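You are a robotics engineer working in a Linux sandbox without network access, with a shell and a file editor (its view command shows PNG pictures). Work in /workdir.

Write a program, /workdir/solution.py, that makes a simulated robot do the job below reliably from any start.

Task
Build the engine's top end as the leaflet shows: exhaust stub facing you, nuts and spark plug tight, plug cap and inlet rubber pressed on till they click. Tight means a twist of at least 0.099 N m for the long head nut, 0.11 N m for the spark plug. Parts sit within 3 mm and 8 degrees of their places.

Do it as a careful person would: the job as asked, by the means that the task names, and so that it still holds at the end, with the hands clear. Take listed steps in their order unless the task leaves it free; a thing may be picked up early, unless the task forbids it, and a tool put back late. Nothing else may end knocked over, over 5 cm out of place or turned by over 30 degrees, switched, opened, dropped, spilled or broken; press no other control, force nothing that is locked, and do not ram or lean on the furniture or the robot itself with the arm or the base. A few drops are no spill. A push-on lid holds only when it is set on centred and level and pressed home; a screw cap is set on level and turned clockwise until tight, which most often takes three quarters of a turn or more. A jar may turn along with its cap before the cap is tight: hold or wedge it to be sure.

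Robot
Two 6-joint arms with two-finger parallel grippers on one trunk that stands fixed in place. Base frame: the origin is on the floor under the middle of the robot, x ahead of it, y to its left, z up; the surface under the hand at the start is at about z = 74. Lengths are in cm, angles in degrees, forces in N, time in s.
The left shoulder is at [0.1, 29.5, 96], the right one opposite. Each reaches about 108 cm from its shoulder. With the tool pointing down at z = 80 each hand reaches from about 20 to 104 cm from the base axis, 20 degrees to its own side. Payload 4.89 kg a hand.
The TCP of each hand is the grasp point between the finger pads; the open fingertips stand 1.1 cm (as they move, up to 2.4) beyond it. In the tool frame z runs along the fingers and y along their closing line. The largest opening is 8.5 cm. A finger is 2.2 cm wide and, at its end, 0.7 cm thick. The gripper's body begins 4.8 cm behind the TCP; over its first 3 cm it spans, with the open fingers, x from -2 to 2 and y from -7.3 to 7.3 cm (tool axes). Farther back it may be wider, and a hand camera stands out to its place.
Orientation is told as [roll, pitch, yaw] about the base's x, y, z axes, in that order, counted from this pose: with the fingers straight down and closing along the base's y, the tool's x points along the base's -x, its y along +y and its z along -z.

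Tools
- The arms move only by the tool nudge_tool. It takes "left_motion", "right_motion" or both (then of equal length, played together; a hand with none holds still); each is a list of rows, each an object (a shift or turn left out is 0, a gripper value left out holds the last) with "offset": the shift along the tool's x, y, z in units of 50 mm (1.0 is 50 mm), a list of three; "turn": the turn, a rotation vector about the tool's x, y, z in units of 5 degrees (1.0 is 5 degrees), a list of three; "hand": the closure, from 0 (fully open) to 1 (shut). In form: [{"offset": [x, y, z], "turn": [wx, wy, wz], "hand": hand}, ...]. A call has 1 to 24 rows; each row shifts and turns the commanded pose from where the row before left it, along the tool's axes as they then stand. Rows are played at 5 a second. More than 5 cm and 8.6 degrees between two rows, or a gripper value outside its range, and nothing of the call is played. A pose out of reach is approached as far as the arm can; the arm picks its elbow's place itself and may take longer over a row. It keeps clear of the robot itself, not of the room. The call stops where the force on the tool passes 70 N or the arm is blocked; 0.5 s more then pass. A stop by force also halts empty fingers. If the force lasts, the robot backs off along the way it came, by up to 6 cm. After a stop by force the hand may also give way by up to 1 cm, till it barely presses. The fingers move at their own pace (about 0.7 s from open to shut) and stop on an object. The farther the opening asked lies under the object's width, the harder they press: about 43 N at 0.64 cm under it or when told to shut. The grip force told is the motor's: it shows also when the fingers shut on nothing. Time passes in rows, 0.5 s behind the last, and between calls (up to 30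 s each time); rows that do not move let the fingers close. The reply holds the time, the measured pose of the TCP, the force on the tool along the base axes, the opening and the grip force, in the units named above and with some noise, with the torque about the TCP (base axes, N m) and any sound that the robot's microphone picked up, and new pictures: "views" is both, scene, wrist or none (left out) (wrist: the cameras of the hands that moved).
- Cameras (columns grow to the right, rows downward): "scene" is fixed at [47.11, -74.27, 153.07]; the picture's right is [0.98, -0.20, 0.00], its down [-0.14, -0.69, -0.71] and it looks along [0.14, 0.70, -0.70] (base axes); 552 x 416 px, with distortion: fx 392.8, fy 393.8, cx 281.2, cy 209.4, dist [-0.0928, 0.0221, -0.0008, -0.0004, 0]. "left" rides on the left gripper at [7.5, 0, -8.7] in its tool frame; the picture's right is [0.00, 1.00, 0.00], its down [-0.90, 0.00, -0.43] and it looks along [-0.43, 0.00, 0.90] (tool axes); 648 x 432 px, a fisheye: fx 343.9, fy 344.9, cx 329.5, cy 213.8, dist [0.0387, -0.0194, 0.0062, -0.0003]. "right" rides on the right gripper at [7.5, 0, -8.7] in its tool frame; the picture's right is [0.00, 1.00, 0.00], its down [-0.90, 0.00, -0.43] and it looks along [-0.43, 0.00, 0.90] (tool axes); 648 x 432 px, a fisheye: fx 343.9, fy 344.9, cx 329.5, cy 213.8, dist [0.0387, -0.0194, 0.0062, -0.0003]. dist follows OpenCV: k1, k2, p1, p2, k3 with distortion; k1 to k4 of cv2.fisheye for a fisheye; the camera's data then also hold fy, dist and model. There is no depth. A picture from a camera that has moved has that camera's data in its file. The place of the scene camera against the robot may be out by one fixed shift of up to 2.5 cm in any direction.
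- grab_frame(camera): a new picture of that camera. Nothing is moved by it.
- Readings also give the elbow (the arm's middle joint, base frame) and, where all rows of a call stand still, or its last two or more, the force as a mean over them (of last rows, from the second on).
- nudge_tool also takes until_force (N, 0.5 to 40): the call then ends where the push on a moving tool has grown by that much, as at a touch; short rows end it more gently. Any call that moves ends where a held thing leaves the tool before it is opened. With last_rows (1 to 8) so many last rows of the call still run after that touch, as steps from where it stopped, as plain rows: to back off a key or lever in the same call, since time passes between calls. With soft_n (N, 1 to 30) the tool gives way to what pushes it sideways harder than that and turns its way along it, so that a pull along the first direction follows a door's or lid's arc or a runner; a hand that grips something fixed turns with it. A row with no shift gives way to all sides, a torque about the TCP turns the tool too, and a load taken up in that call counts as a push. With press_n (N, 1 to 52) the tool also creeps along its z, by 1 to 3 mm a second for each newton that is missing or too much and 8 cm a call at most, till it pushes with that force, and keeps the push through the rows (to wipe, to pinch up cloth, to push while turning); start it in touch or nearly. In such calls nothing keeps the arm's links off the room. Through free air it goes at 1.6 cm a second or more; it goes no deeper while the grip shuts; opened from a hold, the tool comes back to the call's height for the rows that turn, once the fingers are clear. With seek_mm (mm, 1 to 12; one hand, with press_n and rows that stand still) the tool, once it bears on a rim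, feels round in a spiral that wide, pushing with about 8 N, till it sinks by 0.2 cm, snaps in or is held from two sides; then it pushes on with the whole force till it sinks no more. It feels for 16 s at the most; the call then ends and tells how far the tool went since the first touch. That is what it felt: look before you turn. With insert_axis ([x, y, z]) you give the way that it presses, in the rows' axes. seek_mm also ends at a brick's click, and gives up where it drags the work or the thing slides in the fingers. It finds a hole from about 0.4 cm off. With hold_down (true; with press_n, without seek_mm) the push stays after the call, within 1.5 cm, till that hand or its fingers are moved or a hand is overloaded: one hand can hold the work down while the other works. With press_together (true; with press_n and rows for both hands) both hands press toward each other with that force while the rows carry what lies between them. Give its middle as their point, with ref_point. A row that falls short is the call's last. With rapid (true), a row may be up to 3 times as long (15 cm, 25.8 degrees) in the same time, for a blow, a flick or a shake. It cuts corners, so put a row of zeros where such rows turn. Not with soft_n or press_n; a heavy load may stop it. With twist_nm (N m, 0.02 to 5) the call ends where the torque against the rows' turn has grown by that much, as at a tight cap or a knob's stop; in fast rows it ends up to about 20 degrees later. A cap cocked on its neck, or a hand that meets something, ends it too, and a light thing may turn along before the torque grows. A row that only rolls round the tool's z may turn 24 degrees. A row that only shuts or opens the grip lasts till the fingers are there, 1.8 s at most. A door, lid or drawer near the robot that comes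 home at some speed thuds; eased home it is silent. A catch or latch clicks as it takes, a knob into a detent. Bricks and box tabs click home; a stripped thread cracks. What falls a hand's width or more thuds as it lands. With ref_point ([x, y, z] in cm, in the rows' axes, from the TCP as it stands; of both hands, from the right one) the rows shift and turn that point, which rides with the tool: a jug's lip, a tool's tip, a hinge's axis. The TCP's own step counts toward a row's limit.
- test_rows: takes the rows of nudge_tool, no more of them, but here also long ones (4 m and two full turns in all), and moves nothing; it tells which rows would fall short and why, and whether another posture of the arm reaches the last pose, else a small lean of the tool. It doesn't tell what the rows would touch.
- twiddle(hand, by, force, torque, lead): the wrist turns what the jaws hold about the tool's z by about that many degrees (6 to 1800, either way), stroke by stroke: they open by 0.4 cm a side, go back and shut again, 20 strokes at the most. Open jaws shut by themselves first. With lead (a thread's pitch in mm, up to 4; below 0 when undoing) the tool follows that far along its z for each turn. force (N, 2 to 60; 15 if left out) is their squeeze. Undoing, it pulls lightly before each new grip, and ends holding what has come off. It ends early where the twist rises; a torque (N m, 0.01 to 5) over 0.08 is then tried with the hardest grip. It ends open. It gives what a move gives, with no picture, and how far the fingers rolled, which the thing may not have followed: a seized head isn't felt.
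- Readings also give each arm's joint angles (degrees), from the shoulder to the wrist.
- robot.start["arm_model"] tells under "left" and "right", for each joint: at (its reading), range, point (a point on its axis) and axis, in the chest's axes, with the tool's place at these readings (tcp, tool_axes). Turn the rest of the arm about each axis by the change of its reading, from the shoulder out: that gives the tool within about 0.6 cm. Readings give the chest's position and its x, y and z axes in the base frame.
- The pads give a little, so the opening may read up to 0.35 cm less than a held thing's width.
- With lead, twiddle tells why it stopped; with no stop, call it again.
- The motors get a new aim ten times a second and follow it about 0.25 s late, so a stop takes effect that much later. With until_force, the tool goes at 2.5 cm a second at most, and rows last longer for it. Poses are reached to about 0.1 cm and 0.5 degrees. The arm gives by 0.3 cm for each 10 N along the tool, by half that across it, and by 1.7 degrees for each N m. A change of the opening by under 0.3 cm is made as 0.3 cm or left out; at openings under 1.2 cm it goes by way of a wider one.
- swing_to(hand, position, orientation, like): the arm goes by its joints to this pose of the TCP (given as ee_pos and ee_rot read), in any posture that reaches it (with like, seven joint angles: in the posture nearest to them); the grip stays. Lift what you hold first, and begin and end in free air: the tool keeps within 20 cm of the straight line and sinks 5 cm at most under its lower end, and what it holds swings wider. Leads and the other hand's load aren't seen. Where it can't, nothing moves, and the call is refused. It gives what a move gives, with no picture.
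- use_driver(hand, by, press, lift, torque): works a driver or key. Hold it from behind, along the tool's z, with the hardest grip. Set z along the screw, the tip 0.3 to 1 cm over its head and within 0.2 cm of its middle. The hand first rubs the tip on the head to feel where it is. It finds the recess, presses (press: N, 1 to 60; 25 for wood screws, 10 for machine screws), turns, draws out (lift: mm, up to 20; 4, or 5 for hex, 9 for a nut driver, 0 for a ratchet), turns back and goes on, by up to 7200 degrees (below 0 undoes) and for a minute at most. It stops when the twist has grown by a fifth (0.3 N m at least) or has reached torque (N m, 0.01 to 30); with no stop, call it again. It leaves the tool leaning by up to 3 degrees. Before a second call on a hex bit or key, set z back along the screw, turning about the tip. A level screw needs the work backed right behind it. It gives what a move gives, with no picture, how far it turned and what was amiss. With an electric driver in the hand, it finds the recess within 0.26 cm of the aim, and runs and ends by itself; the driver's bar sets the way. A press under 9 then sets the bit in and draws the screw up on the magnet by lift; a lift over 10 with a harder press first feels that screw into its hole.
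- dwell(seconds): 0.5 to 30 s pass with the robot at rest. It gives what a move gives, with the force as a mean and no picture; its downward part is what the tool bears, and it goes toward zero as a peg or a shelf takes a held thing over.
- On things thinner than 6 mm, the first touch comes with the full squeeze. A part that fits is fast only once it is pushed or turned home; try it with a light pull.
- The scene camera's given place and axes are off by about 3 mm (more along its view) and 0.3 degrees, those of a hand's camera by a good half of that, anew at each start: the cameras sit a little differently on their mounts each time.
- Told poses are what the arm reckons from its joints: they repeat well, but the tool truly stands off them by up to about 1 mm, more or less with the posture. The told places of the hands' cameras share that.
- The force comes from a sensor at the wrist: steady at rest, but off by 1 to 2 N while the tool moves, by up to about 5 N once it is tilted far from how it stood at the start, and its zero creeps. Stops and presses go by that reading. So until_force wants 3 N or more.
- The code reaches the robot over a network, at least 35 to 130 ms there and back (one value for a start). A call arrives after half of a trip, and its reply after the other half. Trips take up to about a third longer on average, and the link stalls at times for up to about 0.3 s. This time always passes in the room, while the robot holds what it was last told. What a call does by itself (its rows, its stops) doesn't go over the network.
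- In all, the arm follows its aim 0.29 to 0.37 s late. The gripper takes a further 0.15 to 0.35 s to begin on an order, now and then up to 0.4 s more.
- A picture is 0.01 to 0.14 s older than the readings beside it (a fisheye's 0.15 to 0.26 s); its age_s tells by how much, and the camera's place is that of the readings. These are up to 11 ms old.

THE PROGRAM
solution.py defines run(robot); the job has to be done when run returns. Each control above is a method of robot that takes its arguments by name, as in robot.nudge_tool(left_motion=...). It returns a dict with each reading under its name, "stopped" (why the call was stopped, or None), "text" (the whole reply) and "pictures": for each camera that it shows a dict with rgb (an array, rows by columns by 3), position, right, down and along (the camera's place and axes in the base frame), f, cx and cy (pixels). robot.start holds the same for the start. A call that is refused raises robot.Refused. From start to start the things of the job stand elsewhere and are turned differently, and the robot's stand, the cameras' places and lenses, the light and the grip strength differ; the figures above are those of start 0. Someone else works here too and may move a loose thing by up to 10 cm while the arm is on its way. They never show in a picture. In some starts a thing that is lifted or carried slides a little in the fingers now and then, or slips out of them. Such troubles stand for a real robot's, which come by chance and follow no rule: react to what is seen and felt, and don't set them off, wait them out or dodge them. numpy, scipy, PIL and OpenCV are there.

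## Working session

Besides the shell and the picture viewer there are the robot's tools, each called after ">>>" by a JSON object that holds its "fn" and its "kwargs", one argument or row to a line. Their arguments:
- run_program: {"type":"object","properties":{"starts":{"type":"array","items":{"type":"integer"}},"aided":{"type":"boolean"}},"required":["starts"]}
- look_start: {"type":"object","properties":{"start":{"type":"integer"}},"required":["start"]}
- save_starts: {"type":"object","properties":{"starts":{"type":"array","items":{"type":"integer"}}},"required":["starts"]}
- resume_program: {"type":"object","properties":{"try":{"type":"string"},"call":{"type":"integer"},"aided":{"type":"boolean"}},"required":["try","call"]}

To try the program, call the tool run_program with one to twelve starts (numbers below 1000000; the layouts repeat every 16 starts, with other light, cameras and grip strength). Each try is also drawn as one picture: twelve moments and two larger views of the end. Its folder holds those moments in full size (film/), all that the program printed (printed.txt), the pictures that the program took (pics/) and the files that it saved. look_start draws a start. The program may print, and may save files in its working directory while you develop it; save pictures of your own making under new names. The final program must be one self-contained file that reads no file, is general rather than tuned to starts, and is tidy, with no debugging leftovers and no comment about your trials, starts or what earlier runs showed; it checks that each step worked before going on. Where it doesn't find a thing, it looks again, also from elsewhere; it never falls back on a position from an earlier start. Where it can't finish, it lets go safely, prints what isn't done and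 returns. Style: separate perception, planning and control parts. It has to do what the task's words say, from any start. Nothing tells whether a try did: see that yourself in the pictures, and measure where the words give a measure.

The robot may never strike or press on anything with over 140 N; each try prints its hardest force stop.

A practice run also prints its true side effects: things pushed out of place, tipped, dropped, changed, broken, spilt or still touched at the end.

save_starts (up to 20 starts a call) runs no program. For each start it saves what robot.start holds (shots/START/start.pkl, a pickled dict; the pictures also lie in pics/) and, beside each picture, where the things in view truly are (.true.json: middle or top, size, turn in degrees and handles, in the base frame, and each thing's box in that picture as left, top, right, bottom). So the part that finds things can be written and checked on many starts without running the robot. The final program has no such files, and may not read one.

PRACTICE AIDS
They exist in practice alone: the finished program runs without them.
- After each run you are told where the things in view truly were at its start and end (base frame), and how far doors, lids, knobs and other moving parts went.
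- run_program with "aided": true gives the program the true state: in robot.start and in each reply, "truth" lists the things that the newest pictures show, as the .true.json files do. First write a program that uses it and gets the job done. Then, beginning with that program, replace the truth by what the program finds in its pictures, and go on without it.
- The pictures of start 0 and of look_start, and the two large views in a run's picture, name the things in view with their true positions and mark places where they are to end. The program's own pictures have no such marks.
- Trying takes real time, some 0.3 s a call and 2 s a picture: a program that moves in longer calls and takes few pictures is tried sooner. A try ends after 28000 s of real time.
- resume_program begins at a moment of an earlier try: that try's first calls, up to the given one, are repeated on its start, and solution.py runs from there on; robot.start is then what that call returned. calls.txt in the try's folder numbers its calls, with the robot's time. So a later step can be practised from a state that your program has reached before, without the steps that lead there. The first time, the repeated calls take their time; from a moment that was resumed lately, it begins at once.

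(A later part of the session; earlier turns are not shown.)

```bash
cd /workdir; cat src/e_plan1.py src/e_plan2_sight.py; sed -n 1,200p src/e_plan3_grasp.py
```

```text
# ======================================================================================
# Planning: the arms' kinematics, and ways that keep clear of things
# ======================================================================================

def swept_angle(start, end, axis):
    return np.arctan2(np.sum(np.cross(start, end) * axis, -1), np.sum(start * end, -1))


class Kinematics:
    """An arm whose joints 2 to 4 are parallel, in the posture family (elbow up) in which it starts."""

    MARGINS = np.array([5, 5, 8, 6, 6, 3])

    def __init__(self, model, chest):
        real = [i for i, (low, high) in enumerate(model['range']) if high > low]
        self.real = real
        self.rest = np.array(model['at'], float)[real]
        self.low, self.high = np.array(model['range'], float)[real].T
        self.points = apply(chest, np.array(model['point'])[real])
        self.axes = unit(np.array(model['axis'])[real] @ chest[:3, :3].T)
        self.tool = chest @ pose(model['tcp'], nearest_rotation(np.array(model['tool_axes']).T))
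        self.wrist = self.points[5] + self.axes[5] * ((self.points[4] - self.points[5]) @ self.axes[5])
        elbow, forearm_end, knuckle = self.points[2:5]
        spheres = [(1, *(self.points[1] + k * (elbow - self.points[0])), 7.0) for k in (0.5, 0.75, 1)]
        spheres += [(2, *(elbow + k * (forearm_end - elbow)), 5.5) for k in np.linspace(0, 1, 8)]
        spheres += [(3, *(forearm_end + k * (knuckle - forearm_end)), 4.6) for k in (0.35, 0.7)]
        spheres += [(3, *(knuckle + k * (self.wrist - knuckle)), 4.6) for k in (-0.22, 0.1, 0.4, 0.7)]
        spheres += [(4, *(self.wrist + k * self.tool[:3, 2]), 4.6) for k in (-2.2, 1, 4.2)]
        self.spheres = np.array(spheres)

    def links(self, joints):
        """How each link has moved from where it was at the start, for rows of joint angles."""
        angles = np.radians(np.atleast_2d(joints) - self.rest)
        motion, motions = np.eye(4), []
        for point, axis, angle in zip(self.points, self.axes, angles.T):
            step = np.tile(np.eye(4), (len(angle), 1, 1))
            step[:, :3, :3] = Rotation.from_rotvec(angle[:, None] * axis).as_matrix()
            step[:, :3, 3] = point - step[:, :3, :3] @ point
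            motion = motion @ step
            motions.append(motion)
        return np.stack(motions, 1)

    def tools(self, joints):
        return self.links(joints)[:, 5] @ self.tool

    def body(self, joints, hand):
        """Centres and radii of spheres that cover the arm and the spheres `hand` on its tool."""
        links = self.links(joints)
        frames = np.concatenate([links[:, self.spheres[:, 0].astype(int)],
                                 np.repeat(links[:, 5:] @ self.tool, len(hand), 1)], 1)
        spheres = np.vstack([self.spheres[:, 1:], hand])
        return np.einsum('nsij,sj->nsi', frames[..., :3, :3], spheres[:, :3]) + frames[..., :3, 3], spheres[:, 3]

    def solve(self, tools):
        """Joint angles for each tool pose; a row of NaN where the arm does not get there."""
        tools = np.concatenate([self.tool[None], np.reshape(tools, (-1, 4, 4))])
        across, along = tools[:, :3, 0], tools[:, :3, 2]
        wrist = tools[:, :3, :3] @ apply(inverse(self.tool), self.wrist) + tools[:, :3, 3] - self.points[0]
        bearing = np.arctan2(wrist[:, 1], wrist[:, 0])
        side = np.sign(np.cross(wrist[0], self.axes[1])[2])
        with np.errstate(invalid='ignore'):
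            slew = bearing + side * np.arccos(wrist[0] @ self.axes[1] / np.hypot(wrist[:, 0], wrist[:, 1]))
            normal = np.c_[np.cos(slew), np.sin(slew), np.zeros(len(slew))]
            link = self.wrist - self.points[4]
            fifth = unit(np.cross(normal, along))
            fifth *= np.sign(fifth[0] @ link)

            def in_plane(vectors):
                return np.sum(vectors * np.cross(Z, normal), 1) + 1j * vectors[..., 2]
            reach = in_plane(wrist - np.linalg.norm(link) * fifth)
            upper = in_plane(self.points[2] - self.points[0])[0]
            fore = reach[0] - upper
            bend = np.arccos((abs(reach) ** 2 - abs(upper) ** 2 - abs(fore) ** 2) / (2 * abs(upper * fore)))
            bend = np.sign(np.angle(fore / upper)) * (bend - bend[0])
            lift = np.angle(reach / (upper + fore * np.exp(1j * bend)))
            angles = np.c_[slew, lift, bend, np.angle(in_plane(fifth)) - lift - bend,
                           swept_angle(normal, along, fifth), swept_angle(fifth, across, along)]
            senses = np.sign(np.sum(self.axes * [Z, normal[0], normal[0], normal[0], fifth[0], along[0]], 1))
            middle = (self.low + self.high) / 2
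            joints = middle + wrap(self.rest + np.degrees(angles[1:] - angles[0]) * senses - middle)
            good = np.all((joints >= self.low + self.MARGINS) & (joints <= self.high - self.MARGINS), 1)
            good &= np.abs(np.sum(normal * along, 1))[1:] < 0.95
        return np.where(good[:, None], joints, np.nan)


class Obstacles:
    """The table, things given as (shape, pose), and spheres."""

    def __init__(self, table, things, centres=np.zeros((0, 3)), radii=np.zeros(0)):
        self.table, self.things, self.centres, self.radii = table, things, centres, radii

    def clearance(self, centres, radii, enough=4.0):
        """For each row of spheres, its least distance from anything, up to `enough`."""
        least = np.minimum((centres[..., 2] - radii - self.table).min(1), enough)
        for shape, place in self.things:
            least = np.minimum(least, (shape.distance(apply(inverse(place), centres), radii + enough) - radii).min(1))
        for centre, radius in zip(self.centres, self.radii):
            least = np.minimum(least, (np.linalg.norm(centres - centre, axis=-1) - radii).min(1) - radius)
        return least


class Planner:
    """Plans for one arm, whose tool carries the spheres `hand`, among obstacles."""

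    WEIGHTS = np.array([1.5, 1.3, 1, 0.6, 0.5, 0.3])

    def __init__(self, kinematics, hand, obstacles):
        self.kinematics, self.hand, self.obstacles = kinematics, hand, obstacles

    def clearance(self, joints):
        joints = np.atleast_2d(joints)
        result = np.full(len(joints), -np.inf)
        reached = np.flatnonzero(~np.isnan(joints).any(1))
        for first in range(0, len(reached), 500):
            some = reached[first:first + 500]
            result[some] = self.obstacles.clearance(*self.kinematics.body(joints[some], self.hand))
        return result

    def free(self, start, end, margins):
        """Whether the straight way between two postures keeps margins that grow from both ends on."""
        count = int(np.abs((end - start) * self.WEIGHTS).max() / 1.5) + 2
        joints = np.linspace(start, end, count)
        tips = self.kinematics.tools(joints)[:, :3, 3]
        wanted = np.minimum.reduce([np.full(count, 3.0),
                                    margins[0] + 0.25 * np.linalg.norm(tips - tips[0], axis=1),
                                    margins[1] + 0.25 * np.linalg.norm(tips - tips[-1], axis=1)])
        return bool(np.all(self.clearance(joints) >= wanted - 0.05))

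    def route(self, start, end):
        """Postures from start to end with free straight ways between them, or None."""
        rooms = np.minimum(self.clearance([start, end]), 3.0)
        first, last = rooms - 0.2 * np.abs(rooms) - 0.05
        if self.free(start, end, (first, last)):
            return [start, end]
        exits = self.detours(start, first)
        entries = self.detours(end, last)
        for out, back in sorted(itertools.product(exits, entries), key=lambda pair: self.length(start, *pair, end))[:150]:
            if self.free(out, back, (first if out is start else 3.0, last if back is end else 3.0)):
                return [start] + [q for q in (out, back) if q is not start and q is not end] + [end]
        return None

    def detours(self, joints, margin):
        """The posture itself, and freely reached postures above it and nearer to the arm's base."""
        tool = self.kinematics.tools(joints)[0]
        inward = unit((self.kinematics.points[0] - tool[:3, 3]) * [1, 1, 0])
        offsets = [up * Z + back * inward + aside * np.cross(Z, inward)
                   for up in (0, 8, 16, 26, 36) for back in (0, 8, 18, 30) for aside in (-12, 0, 12)]
        trials = self.kinematics.solve([moved(tool, offset) for offset in offsets])
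        trials = trials[self.clearance(trials) >= 3.0]
        return [joints] + [q for q in trials if self.free(joints, q, (margin, 3.0))]

    @classmethod
    def length(cls, *postures):
        return float(np.linalg.norm(np.diff(postures, axis=0) * cls.WEIGHTS, axis=1).sum())


# ======================================================================================
# Planning: where to look from
# ======================================================================================

def camera_poses(eyes, target, aside=6.0):
    """Camera poses at each eye, in every roll, with the target a little off the middle, away from the fingers."""
    cameras = []
    for eye in eyes:
        ahead = unit(target - eye)
        for roll in range(0, 360, 30):
            right = unit(np.cross(level(roll), ahead))
            cameras.append(pose(eye, np.c_[right, np.cross(ahead, right), ahead]))
    return np.array(cameras) @ turn(X, -aside)


def vantages(planner, mount, joints, target, eyes, costs, hiders=()):
    """Tool poses from which the camera has a free sight of the target, the handiest first."""
    eyes, costs = np.asarray(eyes), np.asarray(costs, float)
    rim = target + np.r_[[np.zeros(3)], np.c_[circle(0.9, corners=4), np.zeros(4)]]
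    costs = costs + [3 * np.mean(hidden_by(hiders, rim, eye)) for eye in eyes]
    tools = camera_poses(eyes, target) @ inverse(mount)
    postures = planner.kinematics.solve(tools)
    costs = np.repeat(costs, len(tools) // len(eyes)) + np.linalg.norm((postures - joints) * Planner.WEIGHTS, axis=1) / 200
    order = [i for i in np.argsort(costs) if np.isfinite(costs[i])]
    for first in range(0, len(order), 40):
        batch = order[first:first + 40]
        yield from (tools[i] for i, room in zip(batch, planner.clearance(postures[batch])) if room >= 2.0)


def close_eyes(target, distance, taken):
    """Places for the camera round a target, with their costs; those far from the views already taken are cheap."""
    eyes, costs = [], []
    for farther, slant, bearing in itertools.product((0, 4, 9), (12, 25, 38, 50), range(0, 360, 30)):
        way = apply(turn(level(bearing), slant), Z)
        apart = min((angle_between(way, view.eye - target) for view in taken), default=90)
        eyes.append(target + (distance + farther) * way)
        costs.append(farther / 10 + abs(slant - 25) / 50 + max(0, 38 - apart) / 12)
    return eyes, costs


# ======================================================================================
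# Planning: how to take a part, set it in its place and turn it
# ======================================================================================

@dataclass(frozen=True)
class Handle:
    """Where the fingers close on a part that stands upright."""
    width: float          # what the jaws close on
    height: float         # the spot between the pads ...
    depth: float          # ... and how far below it the fingers may reach
    leans: tuple          # how the fingers may lean about their closing line
    aside: float = 0.0    # a part with a bore is taken by its wall, this far from its middle
    bare: float = 0.0     # taken from the side, this much of its foot stays clear of the fingers
    squeeze: float = 0.0  # the opening asked for


HANDLES = {RUBBER: Handle(3.56, 2.1, 0.9, (0, 15, 30), bare=0.6, squeeze=3.1),
           DOWEL: Handle(1.12, 1.1, 0.85, (24, 32, 0), bare=-0.3),
           GREEN: Handle(2.23, 0.1, 0.3, (0, 25, 45), aside=3.27),
           BARREL: Handle(2.77, 6.2, 0.9, (0, 10, 25, 45), aside=3.42),
           COPPER: Handle(1.94, 0.1, 0.27, (0, 25, 45), aside=3.03),
           HEAD: Handle(2.81, 2.05, 0.62, (0, 10, 20)),
           WASHER: Handle(1.6, 0.1, 0.52, (0, 14, 26)),
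           NUT: Handle(1.4, 2.1, 1.1, (0, 15, 30), bare=0.75),
           PLUG: Handle(1.12, 4.0, 1.1, (0, 15, 30), bare=2.9),
           CAP: Handle(2.0, 3.3, 1.3, (0, 15, 30), bare=1.5)}


@dataclass
class Grip:
    part: np.ndarray        # the part's pose, or one that looks the same
    tool: np.ndarray
    width: float
    cost: float
    span: float = 0.0       # given if the part may turn as the jaws close: what they have to open round
    shallow: bool = False   # the fingertips have to touch the floor beside the part
    opening: float = 0.0
    back: np.ndarray = None  # the direction from which the hand comes

    @property
    def hold(self):
        return inverse(self.tool) @ self.part


def pinch(frame, lean, depth, width):
    """The tool closing along the frame's y on its origin, the lowest corner of the fingers `depth` below that."""
    sine, cosine = math.sin(math.radians(abs(lean))), math.cos(math.radians(lean))
    beside = min(1.1, 0.5 * depth / max(sine, 1e-6))
    beyond = (depth - beside * sine) / cosine
    return frame @ DOWN @ turn(Y, lean) @ shift(x=math.copysign(1.1 - beside, lean), z=beyond - fingertip(width))


def fingertips_on(frame, lean, width):
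    """The tool closing along the frame's y, with the lowest part of its rounded fingertips at the origin."""
    return frame @ DOWN @ turn(Y, lean) @ shift(x=0.8 * np.sign(lean), z=-fingertip(width))


def both_ways(leans):
    return sorted({sign * lean for lean in leans for sign in (-1, 1)})


def standing_grips(kind, part, floor):
    """Grips from the part's top side. A thin part on a floor is taken with the corners of leaning fingers."""
    handle = HANDLES[kind]
    step = 90 if handle.aside else 180 if kind is HEAD else 15
    for yaw, side in itertools.product(range(0, 360, step), both_ways([handle.aside])):
        frame = part @ turn(Z, yaw) @ shift(0, side, handle.height)
        shallow = frame[2, 3] - floor < 0.25
        depth = handle.depth if kind.radius else min(handle.depth, frame[2, 3] - floor - 0.02)
        leans = (25, 33) if shallow else handle.leans
        for lean in both_ways(leans):
            tool = fingertips_on(frame, lean, handle.width) if shallow else pinch(frame, lean, depth, handle.width)
            cost = 0.1 * leans.index(abs(lean)) + 0.05 * (lean < 0) + 2 * abs(frame[2, 1]) + shallow
            yield Grip(part, tool, handle.width, cost + abs(lean) / 30 * bool(handle.aside), shallow=shallow)


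def lying_grips(kind, part):
    """Grips from the side that lean toward the part's top."""
    handle, axis = HANDLES[kind], part[:3, 2]
    depth = min(kind.radius - 0.12, 1.3)
    for roll, sense, lean in itertools.product((0, -12, 12), (-1, 1), (30, 40, 20, 10, 50)):
        frame = pose(part[:3, 3], np.c_[sense * axis, unit(np.cross(Z, sense * axis)), unit(Z - axis[2] * axis)])
        lower_finger = (handle.width / 2 + 1.0) * math.sin(math.radians(abs(roll)))
        tool = pinch(frame @ turn(X, roll), sense * lean, depth - lower_finger, handle.width)
        corners = apply(inverse(part) @ tool, [(x, 0, fingertip(handle.width)) for x in (-1.1, 1.1)])
        cost = abs(roll) / 20 + abs(lean - 33) / 60 + 0.35 * (sense > 0)
        if depth - lower_finger > 0.35:
            yield Grip(part, moved(tool, (handle.bare - corners[:, 2].min()) * axis), handle.width, cost)


def moving_grips(thing):
    """Grips from all sides on a small part, which only serve to move it."""
    kind, axis = thing.kind, thing.pose[:3, 2]
    width, depth = HANDLES[kind].width, min(kind.radius - 0.12, 1.3)
    ends = both_ways((0, 0.3 * kind.height)) if abs(axis[2]) < 0.7 else [0]
    for yaw, lean, roll, end in itertools.product(np.arange(0, 360, 22.5), both_ways(range(0, 61, 12)), (0, -10, 10), ends):
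        frame = upright(thing.middle + end * axis, heading(axis) + yaw) @ turn(X, roll)
        along = min(abs(frame[:3, 1] @ axis), 1.0)
        across = math.sqrt(1 - along ** 2)
        span = round(2 * (kind.height * along + 2 * kind.radius * across) + 0.2) / 2
        bite = depth - (span / 2 + 1.1) * math.sin(math.radians(abs(roll)))
        if bite > 0.1 and (along < 0.5 or not end):
            cost = 1 + abs(lean) / 60 + 1.5 * along * across + abs(roll) / 20 + 0.4 * (end != 0)
            yield Grip(thing.pose, pinch(frame, lean, bite, width), width, cost, span)


def shunning(grips, failures):
    """The grips, dearer where they are like a tool pose that has failed."""
    def alike(tool, other):
        return gap(tool, other)[0] < 2 and abs(tool[:3, 1] @ other[:3, 1]) > 0.92 and tool[:3, 2] @ other[:3, 2] > 0.95
    grips = [replace(grip, cost=grip.cost + 0.6 * sum(alike(grip.tool, other) for other in failures)) for grip in grips]
    return sorted(grips, key=lambda grip: grip.cost)


def grips_of(thing, floor):
    """The ways to take a thing for fitting, the best first. A plain tube may go on with either end."""
    kind, parts = thing.kind, [thing.pose]
    if kind in (RUBBER, DOWEL, NUT):
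        parts.append(thing.pose @ shift(z=kind.height) @ turn(X, 180))
    grips = []
    for part in parts:
        if part[2, 2] > (0.7 if kind.radius else -0.3):
            grips += standing_grips(kind, part, floor)
        elif kind.radius and part[2, 2] > -0.7:
            grips += lying_grips(kind, part)
    return sorted(grips, key=lambda grip: grip.cost)


def way_out(tool, back, length=5.0):
    """Tool poses that rise a little and then draw back."""
    return [moved(tool, offset) for offset in (0 * Z, 0.5 * Z, *(0.8 * Z + k * length * back for k in (0, 0.3, 0.6, 1)))]


def rooms_along(planner, ways):
    """The clearance at each pose of some ways of equal length; minus infinity past a block or where the joints can't follow."""
    ways = np.asarray(ways)
    joints = planner.kinematics.solve(ways).reshape(*ways.shape[:2], -1)
    with np.errstate(invalid='ignore'):
        free = np.abs(np.diff(joints, axis=1)).max((1, 2)) < 60
    rooms = np.full(ways.shape[:2], -np.inf)
    for k in range(ways.shape[1]):
        rooms[free, k] = planner.clearance(joints[free, k])
        free &= rooms[:, k] > -0.25
    return rooms, joints


def strain(joints):
    """A cost for a posture in which the arm is nearly stretched out."""
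    return max(0.0, 1 - joints[2] / 40)


def clear_grips(planner_for, grips, joints):
    """Those of the grips that the hand can come to, each with its opening and way, the best first.

    planner_for(widths, small) gives a planner for these openings among the large things, or among the small ones.
    """
    found = []
    for (width, span), play in itertools.product({(grip.width, grip.span) for grip in grips}, (1.4, 0.8)):
        options = [replace(grip, opening=min((span or width) + play, FULL_OPENING), back=back) for grip in grips
                   if grip.span == span for back in ([Z] if grip.tool[2, 2] < -0.99 else [Z, -grip.tool[:3, 2]])]
        ways = [way_out(grip.tool, grip.back) for grip in options]
        rooms, postures = rooms_along(planner_for((width, options[0].opening), False), ways)
        good = np.flatnonzero(rooms.min(1) > -0.06)
        if len(good):
            crowding = rooms_along(planner_for((options[0].opening,), True), np.take(ways, good, 0))[0].min(1)
            for i, beside in zip(good, crowding):
                options[i].cost += (2 * max(0, 0.5 - rooms[i, 1:].min()) + 0.5 * (rooms[i, 0] < 0) + 0.3 * (play < 1)
                                    + 1.5 * ramp(-beside, -0.4, 0.2) + 0.5 * strain(postures[i, 0])
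                                    + Planner.length(joints, postures[i, -1]) / 1500)
                found.append(options[i])
    return sorted(found, key=lambda grip: grip.cost)


@dataclass
class Setting:
    frame: np.ndarray   # the part's pose on the crankcase, at height 0
    opening: float
    back: np.ndarray
    cost: float

    def tool(self, engine, height, hold):
        return engine @ shift(z=height) @ self.frame @ inverse(hold)


HOVER = 2.0


def settings_for(planner_for, place, engine, hold, width, joints):
    """The ways in which a held part can be lowered into its place and let go, the best first."""
    kind = place.kind
    tips = [(0, 0)] + [(way, lean) for lean in {WASHER: (6, 12), COPPER: (3,), GREEN: (3,)}.get(kind, ()) for way in range(-45, 46, 45)]
    frames = [(shift(*place.spot) @ turn(level(way + 270), lean) @ turn(Z, yaw), lean / 12)
              for way, lean in tips for yaw in np.arange(0, 360, 15 if kind.period < 90 else kind.period)]
    opening = width + (1.3 if HANDLES[kind].aside or kind is RUBBER else 0.9)
    options, ways = [], []
    for frame, cost in frames:
        setting = Setting(frame, opening, Z, cost)
        down = [setting.tool(engine, height, hold) for height in np.linspace(place.entry + HOVER, place.release, 5)]
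```

```bash
cd /workdir; sed -n 200,400p src/e_plan3_grasp.py; cat src/f_control.py
```

```text
        down = [setting.tool(engine, height, hold) for height in np.linspace(place.entry + HOVER, place.release, 5)]
        for back in [Z] + ([-down[-1][:3, 2]] if kind.radius else []):
            options.append(replace(setting, back=back))
            ways.append(down + [moved(down[-1], k * back) for k in (1.5, 3, 5)])
    rooms, postures = rooms_along(planner_for((width, opening), False), ways)
    found = []
    for setting, room, posture in zip(options, rooms, postures):
        if room.min() > -0.06:
            setting.cost += (2 * max(0, 0.5 - room.min()) + 0.1 * max(0, 1.5 - room[-1]) + 0.5 * strain(posture[0])
                             + Planner.length(joints, posture[0]) / 1000)
            found.append(setting)
    return sorted(found, key=lambda setting: setting.cost)


def direct_grips(planner_for, grips, place, engine, joints):
    """Those of the clear grips in which the part can go straight to its place, the best first."""
    costs, found = {}, []
    for grip in grips:
        alike = tuple(np.round(grip.hold[:3, 0 if place.kind.period == 360 else 2:], 1).flat)
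        if alike not in costs:
            settings = settings_for(planner_for, place, engine, grip.hold, grip.width, joints)
            costs[alike] = settings[0].cost if settings else None
        if costs[alike] is not None:
            found.append(replace(grip, cost=grip.cost + costs[alike]))
    return sorted(found, key=lambda grip: grip.cost)


def free_spots(world, near, size):
    """Spots on the bare table, clear of its edge and of the things on it, the nearest first."""
    spots = np.r_[near[:2], world.table] + lattice(45, 3)
    room = np.min([shape.distance(apply(inverse(place), spots + height * Z)) - 0.3 * height
                   for shape, place in world.placed() for height in (0.5, 4, 8)]
                  + [[world.inland(spot) - 2 for spot in spots]], 0) - size
    costs = np.linalg.norm(spots - near, axis=1) / 30 + np.maximum(6 - room, 0)
    return [spots[i] for i in np.argsort(costs) if room[i] > 1.5]


def grips_at(spot, kind, grip, hold):
    """A held part brought down over a spot and turned in several ways: a rod as it was taken, any other part level."""
    axis = Z if kind.radius else grip.part[:3, 2]
    part = turn(np.cross(axis, Z), angle_between(axis, Z)) @ pose(axes=grip.part[:3, :3]) @ shift(z=-kind.height / 2)
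    tool, hand = part @ inverse(hold), hand_spheres(grip.width)
    lowest = min(apply(part, kind.shape.corners)[:, 2].min(), (apply(tool, hand[:, :3])[:, 2] - hand[:, 3]).min())
    moves = (upright(spot, yaw) @ shift(z=-lowest) for yaw in range(0, 360, 45))
    return [replace(grip, part=move @ part, tool=move @ tool, cost=0.0) for move in moves]


@dataclass
class Shove:
    tool: np.ndarray   # the shut fingers behind the part
    sweep: np.ndarray  # how they go from there
    back: np.ndarray
    cost: float

    @property
    def way(self):
        return [moved(self.tool, k * self.sweep) for k in (0, 0.2, 0.4, 0.6, 0.8)] + way_out(moved(self.tool, self.sweep), self.back)


def openness(planner, spot):
    """The share of some plain grips in which the hand can come to a spot."""
    tools = [upright(spot, yaw) @ turn(Y, lean) @ DOWN @ shift(z=-3.5) for yaw in range(0, 360, 30) for lean in (-30, 0, 30)]
    return float(np.mean(planner.clearance(planner.kinematics.solve(tools)) > 0.2))


def escapes(planner, world, thing):
    """The level ways along which a part can be pushed to where the hand gets at it, with their costs."""
    found = []
    for bearing in np.arange(0, 360, 22.5):
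        track = thing.middle + np.outer(np.arange(13), level(bearing))
        gaps = np.min([shape.distance(apply(inverse(place), track)) for shape, place in world.placed([thing])], 0)
        free = gaps > min(gaps[0], np.ptp(thing.kind.shape.box, axis=0)[0] / 2) - 0.2
        ends = [(length / 30 - 2 * math.sqrt(openness(planner, track[length])), length) for length in (4, 8, 12)
                if free[:length + 1].all() and world.inland(track[length]) > 6]
        if ends and min(ends)[0] < 0:
            found.append((min(ends)[0], min(ends)[1] * level(bearing)))
    return found


def slants_at(planner, spot):
    """Some poses of the shut fingers, with their tips at the origin, in which the hand can come near a spot."""
    tools = np.array([turn(level(bearing), slant) @ DOWN @ turn(Z, spin) @ shift(z=-fingertip(0))
                      for slant in range(7, 57, 7) for bearing in range(0, 360, 10) for spin in range(0, 360, 20)])
    fitting = np.zeros(len(tools), bool)
    for bearing in range(0, 360, 90):
        fitting[~fitting] = planner.clearance(planner.kinematics.solve(pose(spot + 0.7 * level(bearing)) @ tools[~fitting])) > 0.3
    return tools[fitting][::fitting.sum() // 150 + 1]


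def shoves_for(planner_for, world, thing, joints):
    """The ways in which the shut fingers can push or rake a part out of a corner, the best first."""
    planner, hand = planner_for((0.0,), False), hand_spheres(0.0)
    bottom = max(apply(thing.pose, thing.kind.shape.corners)[:, 2].min(), float(world.floor(thing.middle))) + 0.2
    ways, distances, options = escapes(planner, world, thing), np.arange(12, 0, -0.4), []
    for tool in slants_at(planner, thing.middle + Z):
        centres = apply(tool, hand[:, :3])
        tip = np.r_[thing.middle[:2], bottom - (centres[:, 2] - hand[:, 3]).min()]
        for (cost, way), aside in itertools.product(ways, (0, -0.7, 0.7) if tip[2] < bottom + 0.9 else ()):
            tips = tip + aside * unit(np.cross(Z, way)) - np.outer(distances, unit(way))
            touching = (thing.kind.shape.distance(apply(inverse(thing.pose), tips[:, None] + centres), 3) - hand[:, 3]).min(1) < 0.2
            if touching.any() and not touching[0]:
                options.append(Shove(moved(tool, tips[np.argmax(touching) - 1]), way, Z, cost + 1 + tool[2, 2] + abs(aside)))
    rooms = planner.clearance(planner.kinematics.solve([shove.tool for shove in options]))
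    options = sorted(itertools.compress(options, rooms > 0), key=lambda shove: shove.cost)[:600]
    options = [replace(shove, back=back) for shove in options for back in (Z, -shove.tool[:3, 2])]
    if not options:
        return []
    rooms, postures = rooms_along(planner, [way_out(shove.tool, shove.back)[::-1] + shove.way for shove in options])
    return sorted((replace(shove, cost=shove.cost + 3 * max(0, 0.2 - room.min()) + max(map(strain, posture))
                           + Planner.length(joints, posture[0]) / 1500)
                   for shove, room, posture in zip(options, rooms, postures) if room.min() > 0), key=lambda shove: shove.cost)


DOWEL_OVERLAP, ASTRIDE_STUD = 0.5, 0.5


def seated_grips(thing):
    """Grips on the end of a seated dowel, whose stud passes beside the hand."""
    width, top = HANDLES[DOWEL].width, thing.pose @ shift(z=DOWEL.height - DOWEL_OVERLAP)
    return [Grip(thing.pose, fingertips_on(top @ turn(Z, yaw), lean, width), width, abs(abs(lean) - 24) / 60)
            for yaw in range(0, 360, 15) for lean in both_ways((22, 30, 40))]


def pushes_for(planner_for, thing, joints):
    """Tool poses with the fingertips just above a part's top, the best first."""
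    width = 2.2 if thing.kind is RUBBER else 0.0
    top = thing.pose @ shift(z=thing.kind.height + 1.5)
    options = [Grip(thing.pose, fingertips_on(top @ turn(Z, yaw), lean, width), width, abs(lean) / 15, opening=width, back=Z)
               for yaw in range(0, 360, 30) for lean in both_ways((0, 8, 16, 25))]
    ways = [[moved(push.tool, -1.8 * Z)] + way_out(push.tool, Z) for push in options]
    rooms, postures = rooms_along(planner_for((width,), False), ways)
    return sorted((replace(push, cost=push.cost + strain(posture[-1]) + Planner.length(joints, posture[-1]) / 1000)
                   for push, room, posture in zip(options, rooms, postures) if room.min() > 0), key=lambda push: push.cost)


@dataclass(frozen=True)
class Thread:
    """How a part is screwed on."""
    flats: float   # its width across the flats
    height: float  # how far above its seat the fingers end
    pace: float    # degrees a row

    @property
    def opening(self):
        return self.flats * 2 / math.sqrt(3) + 0.9


SNAPPING = (RUBBER, CAP)
THREADS = {NUT: Thread(1.3, 1.8, 24.0), PLUG: Thread(2.1, 1.7, 15.0)}


@dataclass
class Stroke:
    """The way of the fingers clockwise round a screwed part, by `sweep`."""
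    axis: np.ndarray  # the part's frame at the stroke's start
    grip: np.ndarray  # the tool in that frame
    sweep: float
    cost: float
    back = Z

    @property
    def upright(self):
        return self.grip[2, 2] < -0.999

    def tool(self, angle):
        return self.axis @ turn(Z, -angle) @ self.grip

    def angle_of(self, tool):
        return wrap(-heading((inverse(self.axis) @ tool @ inverse(self.grip))[:3, 0]) - 60) + 60


def strokes_for(planner_for, seat, thread, joints):
    """The strokes that can turn a part whose seat is at this pose, the best first."""
    options = [Stroke(seat @ turn(Z, start), pinch(shift(z=thread.height + 0.8), lean, 0.8, thread.flats), sweep,
                      0.3 * (lean != 0) + abs(lean) / 40 + (120 - sweep) / 60)
               for lean in both_ways((0, 8, 14, 22, 30)) for sweep in (120, 90, 60) for start in range(0, 360, 15)]
    ways = [[stroke.tool(share * (stroke.sweep + 8)) for share in np.linspace(1, 0, 9)] + way_out(stroke.tool(0), Z)[3:]
            for stroke in options]
    rooms, postures = rooms_along(planner_for((thread.flats, thread.opening), False), ways)
    return sorted((replace(stroke, cost=stroke.cost + 2 * max(0, 0.4 - room.min()) + 1.5 * max(map(strain, posture[:9]))
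                           + Planner.length(joints, posture[-1]) / 1000)
                   for stroke, room, posture in zip(options, rooms, postures) if room.min() > 0), key=lambda stroke: stroke.cost)


def load_spheres(kind, hold):
    """Spheres in the tool frame that cover a held part."""
    low, high = kind.shape.box
    radius = min(0.7, kind.height / 2 + 0.2)
    spans = [np.linspace(a + 0.5 * radius, b - 0.5 * radius, math.ceil((b - a) / 2.4) + 1) for a, b in zip(low, high)]
    points = apply(hold, list(itertools.product(*spans)))
    return np.c_[points, np.full(len(points), radius)]


# ======================================================================================
# Control: the link to the robot, one arm with its gripper and camera, and both arms
# ======================================================================================

class Setback(Exception):
    """A step did not go as it was meant to."""


class Missing(Exception):
    """A part that was let go in its place is not there."""


class Link:
    """Calls the robot, keeps its newest readings and counts the clicks that it hears."""

    def __init__(self, robot):
        self.robot, self.readings, self.clicks = robot, dict(robot.start), 0

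    def call(self, name, **arguments):
        try:
            reply = getattr(self.robot, name)(**arguments)
        except self.robot.Refused as refusal:
            raise Setback(f'{name} was refused: {refusal}') from None
        self.readings.update(reply)
        heard = ' '.join(line for line in reply['text'].splitlines() if line.startswith('heard'))
        self.clicks += 'snap' in heard or 'click' in heard
        return reply


@dataclass
class Load:
    kind: Kind
    grip: Grip        # how and where it was taken
    hold: np.ndarray  # its pose in the tool frame
    width: float


class Arm:
    ROWS = 24

    def __init__(self, link, side):
        self.link, self.side = link, side
        start = link.readings
        chest = pose(start['chest position'], np.array(start['chest axes']).T)
        self.kinematics = Kinematics(start['arm_model'][side], chest)
        shoulder = self.kinematics.points[0]
        self.parked = self.kinematics.solve(pose(shoulder * [1, 1.1, 1] + (38, 0, 16)) @ DOWN)[0]
        self.mount = CAMERA_MOUNT
        self.aim = self.tool
        self.load = None

    def reading(self, name):
        return np.array(self.link.readings[f'{self.side}_{name}'], float)

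    @property
    def tool(self):
        spin = Rotation.from_euler('xyz', self.reading('ee_rot'), degrees=True).as_matrix()
        return pose(self.reading('ee_pos'), spin) @ DOWN

    @property
    def joints(self):
        return self.reading('joint angles')[self.kinematics.real]

    @property
    def width(self):
        return float(self.reading('width'))

    @property
    def force(self):
        return self.reading('contact_force')

    def grips(self, width, widest=0.0):
        """Whether the jaws bear on something about this wide, or up to `widest`."""
        play = 0.33 + 0.04 * width
        return width - play < self.width < max(width, widest) + play and self.reading('grasp_force') > 0.5

    @staticmethod
    def closure(width):
        return float(np.interp(width, [0, 0.83, 1.73, 2.52, 4.25, 6.44, 8.53], [1, 0.9, 0.8, 0.7, 0.5, 0.25, 0]))

    @staticmethod
    def row(start, end):
        step = inverse(start) @ end
        spin = Rotation.from_matrix(step[:3, :3]).as_rotvec(degrees=True)
        return {'offset': (step[:3, 3] / 5).round(8).tolist(), 'turn': (spin / 5).round(8).tolist()}

    def rows(self, tools):
        return [self.row(start, end) for start, end in zip([self.aim, *tools], tools)]

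    def play(self, rows, **options):
        """Plays rows until they are through or the robot stops; gives the last reply."""
        reply = None
        for first in range(0, len(rows), self.ROWS):
            batch = rows[first:first + self.ROWS]
            reply = self.link.call('nudge_tool', **{f'{self.side}_motion': batch}, **options)
            for row in batch:
                spin = Rotation.from_rotvec(5 * np.array(row.get('turn', (0, 0, 0))), degrees=True).as_matrix()
                self.aim = self.aim @ pose(5 * np.array(row.get('offset', (0, 0, 0))), spin)
            if reply['stopped'] or 'press_n' in options:
                self.aim = self.tool
                break
        return reply

    def trim(self):
        """Draws the reckoned aim toward the measured pose; for a tool that is at rest in free air."""
        distance, angle = gap(self.aim, self.tool)
        self.aim = blend(self.aim, self.tool, 1.0 if distance > 0.2 or angle > 0.5 else 0.35)

    @staticmethod
    def steps(start, target, step, spin=7.5):
        distance, angle = gap(start, target)
        count = max(1, math.ceil(distance / step), math.ceil(angle / spin))
        return [blend(start, target, (k + 1) / count) for k in range(count)]

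    def slide(self, *targets, step=1.5, **options):
        """Goes straight from pose to pose; gives the reply."""
        tools = [self.aim]
        for target in targets:
            tools += self.steps(tools[-1], target, step)
        return self.play(self.rows(tools[1:]), **options)

    def settle(self, target, within=0.05, tries=3):
        """Comes down onto a pose, anew if the joints, which stick a little, leave the tool beside it."""
        self.slide(target)
        for _ in range(tries):
            self.trim()
            if flat_distance(self.tool[:3, 3], target[:3, 3]) < within and gap(self.tool, target)[0] < 0.12:
                break
            self.slide(moved(target, 0.4 * Z), target)

    def follow(self, route, target, width=None):
        """Goes through the postures of a route and on to the pose `target`; jaws close first, or open last."""
        self.trim()
        tools = [self.aim]
        for start, end in zip(route, route[1:]):
            fine = self.kinematics.tools(np.linspace(start, end, 60))
            distance, angle = np.sum([gap(a, b) for a, b in zip(fine, fine[1:])], 0)
            count = math.ceil(max(distance / 3.6, angle / 6.5, np.abs(end - start)[:3].max() / 6)) + 1
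            shares = np.cumsum(np.r_[0.5, np.ones(count - 1), 0.5]) / count
            for tool in self.kinematics.tools(start + shares[:, None] * (end - start)):
                tools += self.steps(tools[-1], tool, 4.8, 8.4)
        rows = self.rows(tools[1:] + self.steps(tools[-1], target, 4.8, 8.4))
        if width is not None and width < self.width:
            rows[0]['hand'] = self.closure(width)
        elif width is not None:
            rows.append({'hand': self.closure(width)})
        reply = self.play(rows)
        self.trim()
        if not reply['stopped'] and 0.4 < gap(self.tool, target)[0] < 2:
            reply = self.slide(target)
        if reply['stopped'] or gap(self.tool, target)[0] > 1:
            raise Setback(f'the {self.side} arm did not get through ({reply["stopped"]})')

    def set_width(self, width):
        return self.play([{'hand': self.closure(width)}, {}])

    def press(self, force, rows=8, **options):
        """Pushes straight down; gives the reply."""
        return self.play([{}] * rows, press_n=force, insert_axis=(self.tool[:3, :3].T @ -Z).tolist(), **options)

    def ease(self):
        """Takes the push off a tool that bears on something."""
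        for _ in range(4):
            if self.force[2] > 4:
                self.slide(moved(self.aim, 0.035 * self.force[2] * Z))
        self.aim = self.tool

    def wait(self, seconds=0.5):
        return self.link.call('dwell', seconds=seconds)

    def twist(self, point):
        """The torque on the tool about the upright through a point."""
        return float(self.reading('wrist_torque')[2] + np.cross((self.tool[:3, 3] - point) / 100, self.force)[2])

    def look(self):
        """A picture taken at rest."""
        self.wait()
        picture = self.link.call('grab_frame', camera=self.side)['pictures'][self.side]
        axes = nearest_rotation(np.array([picture['right'], picture['down'], picture['along']]).T)
        tool = pose(self.reading('ee_pos'), axes @ CAMERA_MOUNT[:3, :3].T)
        return View(picture, tool @ self.mount, tool, self.width)


class Crew:
    """Moves the two arms among the things on the table: one at a time, while the other is parked."""

    def __init__(self, link, world):
        self.link, self.world = link, world
        self.arms = [Arm(link, side) for side in ('left', 'right')]

    def other(self, arm):
        return self.arms[arm is self.arms[0]]

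    def planner(self, arm, widths, things, floor=None, parking=False):
        other = self.other(arm)
        centres, radii = other.kinematics.body(other.joints if parking else other.parked, hand_spheres(FULL_OPENING)[-6:])
        placed = [(thing.kind.shape, thing.pose) for thing in things]
        return Planner(arm.kinematics, np.vstack([hand_spheres(width) for width in widths]),
                       Obstacles(floor or self.world.table, placed, centres[0], radii + 2))

    def planners(self, arm, without=()):
        """Gives planners for some openings among the large things, or among the small ones."""
        things = [thing for thing in self.world.things if thing not in without]
        return lambda widths, small: self.planner(arm, widths, [thing for thing in things if thing.small == small],
                                                  self.world.table - 10 * small)

    def travel(self, arm, tools, width=None, floor=None, parking=False):
        """Goes to the first of these tool poses to which there is a free way, and gives its index."""
        if not parking:
            self.park(self.other(arm))
        planner = self.planner(arm, [min(arm.width, width or arm.width)], self.world.things, floor, parking)
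        if arm.load:
            planner.hand = np.vstack([planner.hand, load_spheres(arm.load.kind, arm.load.hold)])
        for index, tool in enumerate(itertools.islice(tools, 6)):
            route = planner.route(arm.joints, arm.kinematics.solve(tool)[0])
            if route:
                arm.follow(route, tool, width)
                return index
        raise Setback(f'the {arm.side} arm has no free way')

    def best_arm(self, plan):
        """The arm for which `plan` gives the cheapest options, and those options."""
        plans = [(options[0].cost, arm.side, arm, options) for arm in self.arms for options in [plan(arm)] if options]
        if not plans:
            raise Setback('neither hand gets to the part')
        return min(plans)[2:]

    def park(self, arm):
        if np.abs(arm.joints - arm.parked).max() > 3:
            self.travel(arm, arm.kinematics.tools(arm.parked), parking=True)
```

```bash
cd /workdir; cat src/g_scout.py; sed -n 1,200p src/h_job.py
```

```text
# ======================================================================================
# Control: taking the pictures that perception needs
# ======================================================================================

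TABLE = 74.0
STOCK = {ENGINE: 1, LEAFLET: 1, BOARD: 1, RACK: 1, BARREL: 1, HEAD: 1, GREEN: 1, COPPER: 1,
         RUBBER: 1, CAP: 1, NUT: 4, PLUG: 1, WASHER: 4, DOWEL: 2}


class Scout:
    """Looks for things with the hand cameras and keeps the world up to date."""

    AREA = (-34, -68), (34, 52)
    OUTLOOKS = {'left': [((-16, 0), (-26, 4)), ((14, 4), (8, 14)), ((6, 26), (0, 30)), ((-16, 26), (-24, 28))],
                'right': [((-16, -16), (-24, -18)), ((14, -10), (8, -20)), ((8, -40), (0, -42)), ((-16, -40), (-24, -42))]}

    def __init__(self, crew):
        self.crew, self.world = crew, crew.world
        self.guesses, self.blanks = [], []
        self.surveys, self.maybe_aloft = 0, False

    def view_from(self, arm, target, eyes, costs, floor=None):
        planner = self.crew.planner(arm, [FULL_OPENING], self.world.things, floor)
        tools = vantages(planner, arm.mount, arm.joints, target, eyes, costs, self.world.relief())
        self.crew.travel(arm, tools, FULL_OPENING, floor)
        return arm.look()

    def close_views(self, arm, target, distance, taken=()):
        """Two views of a point from different sides."""
        views = []
        for _ in range(2):
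            views.append(self.view_from(arm, target, *close_eyes(target, distance, [*taken, *views])))
        return views

    def overviews(self, middle):
        """Views from high up that cover the table round `middle`; each survey takes them from other places."""
        aside = 9 * min(self.surveys, 1) * level(130 * self.surveys)
        offsets = lattice(15, 5, (-3, 0, 4))
        floor = None if self.world.loose(ENGINE) else self.world.table + 27.5
        self.surveys += 1
        views = []
        for arm in self.crew.arms:
            for target, eye in self.OUTLOOKS[arm.side]:
                with contextlib.suppress(Setback):
                    views.append((arm, self.view_from(arm, middle + (*target, 0), middle + (*eye, 40) + aside + offsets,
                                                      np.linalg.norm(offsets, axis=1) / 12, floor)))
        return views

    def begin(self):
        """Measures the cameras' seats and finds the crankcase, and then all else."""
        views = [(arm, arm.look()) for arm in self.crew.arms]
        middle = np.r_[np.mean([arm.kinematics.points[0][:2] for arm in self.crew.arms], 0) + (68, 0), self.world.table]
        engines = detect(ENGINE, Mosaic([view for _, view in views], middle[:2] - 33, middle[:2] + 33, self.world.table), self.world, 1)
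        if engines and engines[0].belief > 0.05:
            middle = engines[0].pose[:3, 3]
        for _ in range(3):
            views += self.overviews(middle)
            for arm in self.crew.arms:
                own = [view for bearer, view in views if bearer is arm]
                arm.mount = measure_mount([view for view in own if view.width > FULL_OPENING - 0.2] or own)
                for view in own:
                    view.seat(arm.mount)
            self.take_stock([view for _, view in views], middle, STOCK)
            if self.world.loose(ENGINE):
                return
        raise Setback('the crankcase was not found')

    def take_stock(self, views, middle, kinds):
        """Finds anew the loose things of these kinds; the less likely finds are kept as guesses."""
        world = self.world
        world.things = [thing for thing in world.things if thing.fitted or thing.kind not in kinds]
        self.guesses = [thing for thing in self.guesses if thing.kind not in kinds]
        mosaic = Mosaic(views, *(middle[:2] + self.AREA), world.table)
        world.outline = mosaic.table_outline(world.table)
        for kind in kinds:
            wanted = STOCK[kind] - sum(thing.kind is kind for thing in world.things)
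            found = detect(kind, mosaic, world, wanted + (4 if kind.little else 1)) if wanted > 0 else []
            for thing in found:
                thing.contrast *= 0.4 ** sum(other is kind and flat_distance(spot, thing.middle) < 1.2 for other, spot in self.blanks)
                if not kind.height:
                    thing.pose = upright((*thing.pose[:2, 3], world.table), heading(thing.pose[:3, 0]))
            found = sorted((thing for thing in found if thing.belief > 0.04), key=lambda thing: -thing.belief)
            world.things += found[:wanted]
            self.guesses += found[wanted:]

    def note_lost(self, kind, point):
        """Expects a part that has fallen from this point on the floor below it, or on the engine."""
        self.world.things.append(Thing(kind, pose((*point[:2], self.world.floor(point)))))
        self.maybe_aloft = flat_distance(point, self.world.engine[:3, 3]) < 14

    def search_engine(self, kind):
        """Looks whether a part has stayed on top of the engine; gives it or None."""
        top = apply(self.world.engine, (0, 0, max(self.world.ledges)))
        arm = min(self.crew.arms, key=lambda arm: flat_distance(arm.kinematics.points[0], top))
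        views = self.close_views(arm, top, 22)
        thing = detect_aloft(kind, views + self.close_views(arm, top, 22, views), self.world)
        if thing:
            self.world.things.append(thing)
        return thing

    def candidates(self, kind):
        """Loose things that may be of this kind, the likeliest first; looks again if none is known."""
        if self.maybe_aloft and not self.world.loose(kind):
            self.maybe_aloft = False
            self.search_engine(kind)
        guesses = [thing for thing in self.guesses if thing.kind is kind and thing.belief > 0.1]
        if guesses and not self.world.loose(kind):
            self.guesses.remove(guesses[0])
            self.world.things.append(guesses[0])
        if not self.world.loose(kind):
            middle = self.world.engine[:3, 3]
            self.take_stock([view for _, view in self.overviews(middle)], middle, [kind for kind in STOCK if kind.height])
        if not self.world.loose(kind):
            raise Setback(f'no {kind.name} was found')
        return sorted(self.world.loose(kind), key=lambda thing: -thing.belief)

    def close_up(self, arm, thing):
        """Looks closely at a thing, or for it nearby if it has been moved; gives it as it is now."""
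        world, views = self.world, []
        if thing.middle[2] > world.table + 10:
            world.things.remove(thing)
            thing = self.search_engine(thing.kind)
            if thing:
                return thing
            raise Setback('the part is no longer on the engine')
        for _ in range(4):
            views += self.close_views(arm, thing.middle, (19 if thing.small else 25) + 3 * len(views), views)
            world.things.remove(thing)
            mosaic = Mosaic(views, thing.middle[:2] - 17, thing.middle[:2] + 17, world.table)
            found = min(filter(is_sure, detect(thing.kind, mosaic, world, 3, thing.middle)), default=None,
                        key=lambda other: flat_distance(other.middle, thing.middle) - 30 * other.belief)
            if not found and len(views) > 2:
                self.blanks.append((thing.kind, thing.middle))
                break
            world.things.append(found or thing)
            if found and flat_distance(found.middle, thing.middle) < 2.5:
                return found
            if found:
                thing, views = found, []
        raise Setback(f'the {thing.kind.name} is not where it seemed to be')


# ======================================================================================
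# Control: handling one part
# ======================================================================================

class Handler:
    """Takes parts up, sets them on the crankcase and puts them down."""

    def __init__(self, crew):
        self.crew, self.world = crew, crew.world
        self.failures = []

    def come_to(self, arm, tool, back, slack=0.35):
        """Brings the open fingers from above down to a pose; draws back if they meet something."""
        way = way_out(tool, back)
        arm.settle(moved(way[2], 1.2 * back))
        for _ in range(2):
            if not arm.slide(way[2], tool, step=0.35, until_force=5)['stopped'] or gap(arm.tool, tool)[0] < slack:
                return
        self.failures.append(tool)
        arm.slide(*way[2:])
        raise Setback('the fingers met something on their way down')

    def pick(self, arm, thing, grips):
        """Takes a thing in the first of the grips that the hand can get to, and lifts it."""
        kind, grips = thing.kind, [grip for grip in grips if grip.opening == grips[0].opening]
        grip = grips[self.crew.travel(arm, (way_out(grip.tool, grip.back)[-1] for grip in grips), grips[0].opening)]
        fit = fit_again(thing, arm.look(), self.world)
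        if fit.support < 0.55 * thing.support:
            raise Setback(f'the {kind.name} has moved')
        seen = fit.pose @ inverse(thing.pose)
        grip = replace(grip, part=seen @ grip.part, tool=seen @ grip.tool)
        self.come_to(arm, grip.tool, grip.back)
        if grip.shallow:
            arm.slide(moved(arm.aim, -0.4 * Z), step=0.05, until_force=3)
            arm.slide(moved(arm.aim, 0.04 * Z))
        arm.set_width(grip.width - 0.15 if grip.shallow else HANDLES[kind].squeeze * (0.85 if grip.span else 1))
        arm.wait()
        if not arm.grips(grip.width * (0.85 if grip.span else 1), grip.span):
            self.failures.append(grip.tool)
            arm.set_width(grip.opening)
            arm.slide(*way_out(grip.tool, grip.back)[2:])
            raise Setback(f'the fingers missed the {kind.name}')
        self.world.things.remove(thing)
        arm.load = Load(kind, grip, moved(grip.hold, apply(inverse(arm.tool), grip.tool[:3, 3]) * [1, 0, 1]), arm.width)
        way = way_out(arm.aim, grip.back)
        if grip.shallow:
            arm.slide(way[1], step=0.25)
            arm.set_width(0)
        arm.slide(*way[1:])
        if not grip.span:
            self.check_hold(arm, arm.look())

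    def check_hold(self, arm, view):
        """Finds how the part lies in the fingers now."""
        load = arm.load
        if not arm.grips(load.width):
            raise Setback(f'the {load.kind.name} slipped out')
        load.hold = fit_held(load.kind, view, load.hold).pose

    def aim_at(self, arm, place):
        """Brings the held part right above its place; gives the setting and the crankcase as seen from there."""
        load = arm.load
        for _ in range(3):
            settings = settings_for(self.crew.planners(arm), place, self.world.engine, load.hold, load.width, arm.joints)
            hovers = (setting.tool(self.world.engine, place.entry + HOVER, load.hold) for setting in settings)
            setting = settings[self.crew.travel(arm, hovers)]
            view, planned = arm.look(), load.hold
            self.check_hold(arm, view)
            engine = fit_engine([view], self.world, [(load.kind.shape, view.tool @ load.hold)]).pose
            distance, angle = gap(planned, load.hold)
            if distance < 0.3 and angle < 4:
                arm.settle(setting.tool(engine, place.entry + 0.3, load.hold))
                return setting, engine
        raise Setback(f'the {load.kind.name} keeps sliding in the fingers')

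    def lower(self, arm, place, engine):
        """Lowers the held part along its guide, feeling for the way where it catches."""
        def height():
            return (inverse(engine) @ arm.tool @ arm.load.hold)[2, 3]
        caught = None
        for _ in range(8):
            entering = height() > place.entry - 0.5
            goal = max(place.release, place.entry - 0.8) if entering else place.release
            reply = arm.slide(moved(arm.aim, (goal - height()) * Z), step=0.15 if entering else 0.4, until_force=4 if entering else 6)
            if reply['stopped'] and height() > place.release + place.slack:
                if caught is not None and caught - height() < 0.15:
                    arm.press(8, 4, seek_mm=3)
                caught = height()
            if not arm.grips(arm.load.width):
                raise Setback(f'the {place.kind.name} slipped out')
            if height() < place.release + place.slack:
                if reply['stopped'] or self.is_guided(arm):
                    return
                break
        arm.slide(moved(arm.aim, (place.entry + HOVER - height()) * Z), step=0.5)
        raise Setback(f'the {place.kind.name} does not go on')

    @staticmethod
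    def is_guided(arm):
        """Feels whether something holds the part from the side."""
        start = arm.aim
        reply = arm.slide(start @ shift(y=0.7), step=0.07, until_force=3)
        arm.slide(start)
        return bool(reply['stopped'])

    def let_go(self, arm, opening, back):
        arm.set_width(opening)
        arm.load = None
        arm.slide(moved(arm.aim, 5 * back), step=1.0)

    def put_down(self, arm, grips):
        """Sets the held part down in the first of these grips that the hand can get to; gives the thing."""
        grip = grips[self.crew.travel(arm, (way_out(grip.tool, grip.back)[-1] for grip in grips))]
        way = way_out(grip.tool, grip.back)
        arm.slide(way[3])
        arm.slide(way[2], moved(grip.tool, -0.6 * Z), step=0.15, until_force=4)
        arm.ease()
        thing = Thing(arm.load.kind, grip.part)
        self.let_go(arm, grip.opening, grip.back)
        self.world.things.append(thing)
        return thing

    def free_places(self, arm):
        """Grips in which the held part could be set down on the bare table, within easy reach."""
        load, shoulder = arm.load, arm.kinematics.points[0]
        handy = shoulder + 65 * unit((arm.tool[:3, 3] - shoulder) * [1, 1, 0])
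        spots = free_spots(self.world, handy, np.ptp(load.kind.shape.box, axis=0).max() / 2)[:30:6]
        grips = [grip for spot in spots for grip in grips_at(spot, load.kind, load.grip, load.hold)]
        return clear_grips(self.crew.planners(arm), grips, arm.joints)

    def shove(self, thing):
        """Pushes a part that no grip gets at to where it has more room."""
        arm, shoves = self.crew.best_arm(lambda arm: shoves_for(self.crew.planners(arm, [thing]), self.world, thing, arm.joints))
        shoves = shunning(shoves[:200], self.failures)
        shove = shoves[self.crew.travel(arm, (way_out(shove.tool, shove.back)[-1] for shove in shoves), 0.0)]
        self.come_to(arm, shove.tool, shove.back)
        self.failures.append(shove.tool)
        arm.slide(moved(shove.tool, shove.sweep), step=0.4, until_force=10)
        thing.pose = moved(thing.pose, (arm.tool[:3, 3] - shove.tool[:3, 3]) * [1, 1, 0])
        arm.slide(*way_out(arm.aim, shove.back)[1:])


# ======================================================================================
# Control: pressing and screwing a part home
# ======================================================================================

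class Fastener:
    """Presses and screws home the parts that sit in their places."""

    def __init__(self, crew, handler):
        self.crew, self.world, self.handler = crew, crew.world, handler

    def come_to(self, arm, options, tool_of, opening, slack=0.35):
        """Brings the fingers to the first option that they can get to; gives it and the shift seen from there."""
        ways = (way_out(tool_of(option), option.back)[-1] for option in options)
        option = options[self.crew.travel(arm, ways, opening)]
        seen = fit_engine([arm.look()], self.world).pose @ inverse(self.world.engine)
        self.handler.come_to(arm, seen @ tool_of(option), option.back, slack)
        return option, seen

    def fasten(self, thing):
        if thing.kind in THREADS:
            self.screw(thing)
        elif thing.kind is DOWEL:
            self.seat_dowel(thing)
        elif thing.kind in SNAPPING:
            self.press_on_top(thing)

    def press_till_click(self, arm, forces):
        """Presses down, harder each time; tells whether something clicked."""
        clicks = self.crew.link.clicks
        for force in forces:
            if self.crew.link.clicks == clicks:
                arm.press(force)
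        return self.crew.link.clicks > clicks

    def press_on_top(self, thing):
        """Presses on a part's top with the fingertips until it clicks."""
        arm, pushes = self.crew.best_arm(lambda arm: pushes_for(self.crew.planners(arm, [thing]), thing, arm.joints))
        self.come_to(arm, pushes, lambda push: push.tool, pushes[0].opening, slack=2.0)
        clicks = self.crew.link.clicks
        touched = arm.slide(moved(arm.aim, -3.0 * Z), step=0.2, until_force=4)['stopped']
        clicked = self.crew.link.clicks > clicks or touched and self.press_till_click(arm, (15, 30, 52))
        arm.slide(moved(arm.aim, 5 * Z))
        if not touched:
            raise Missing
        if not clicked:
            raise Setback(f'the {thing.kind.name} does not click')

    def seat_dowel(self, thing):
        """Works a dowel into the mouth of its seat, presses on its rim astride the stud and feels whether it is home."""
        grips = shunning(seated_grips(thing), self.handler.failures)
        arm, grips = self.crew.best_arm(lambda arm: clear_grips(self.crew.planners(arm, [thing]), grips, arm.joints))
        grips = [grip for grip in grips if grip.opening == grips[0].opening]
        grip, seen = self.come_to(arm, grips, lambda grip: grip.tool, grips[0].opening)
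        home = moved(seen @ grip.tool, DOWEL_OVERLAP * Z)
        arm.set_width(0)
        felt = arm.grips(grip.width)
```

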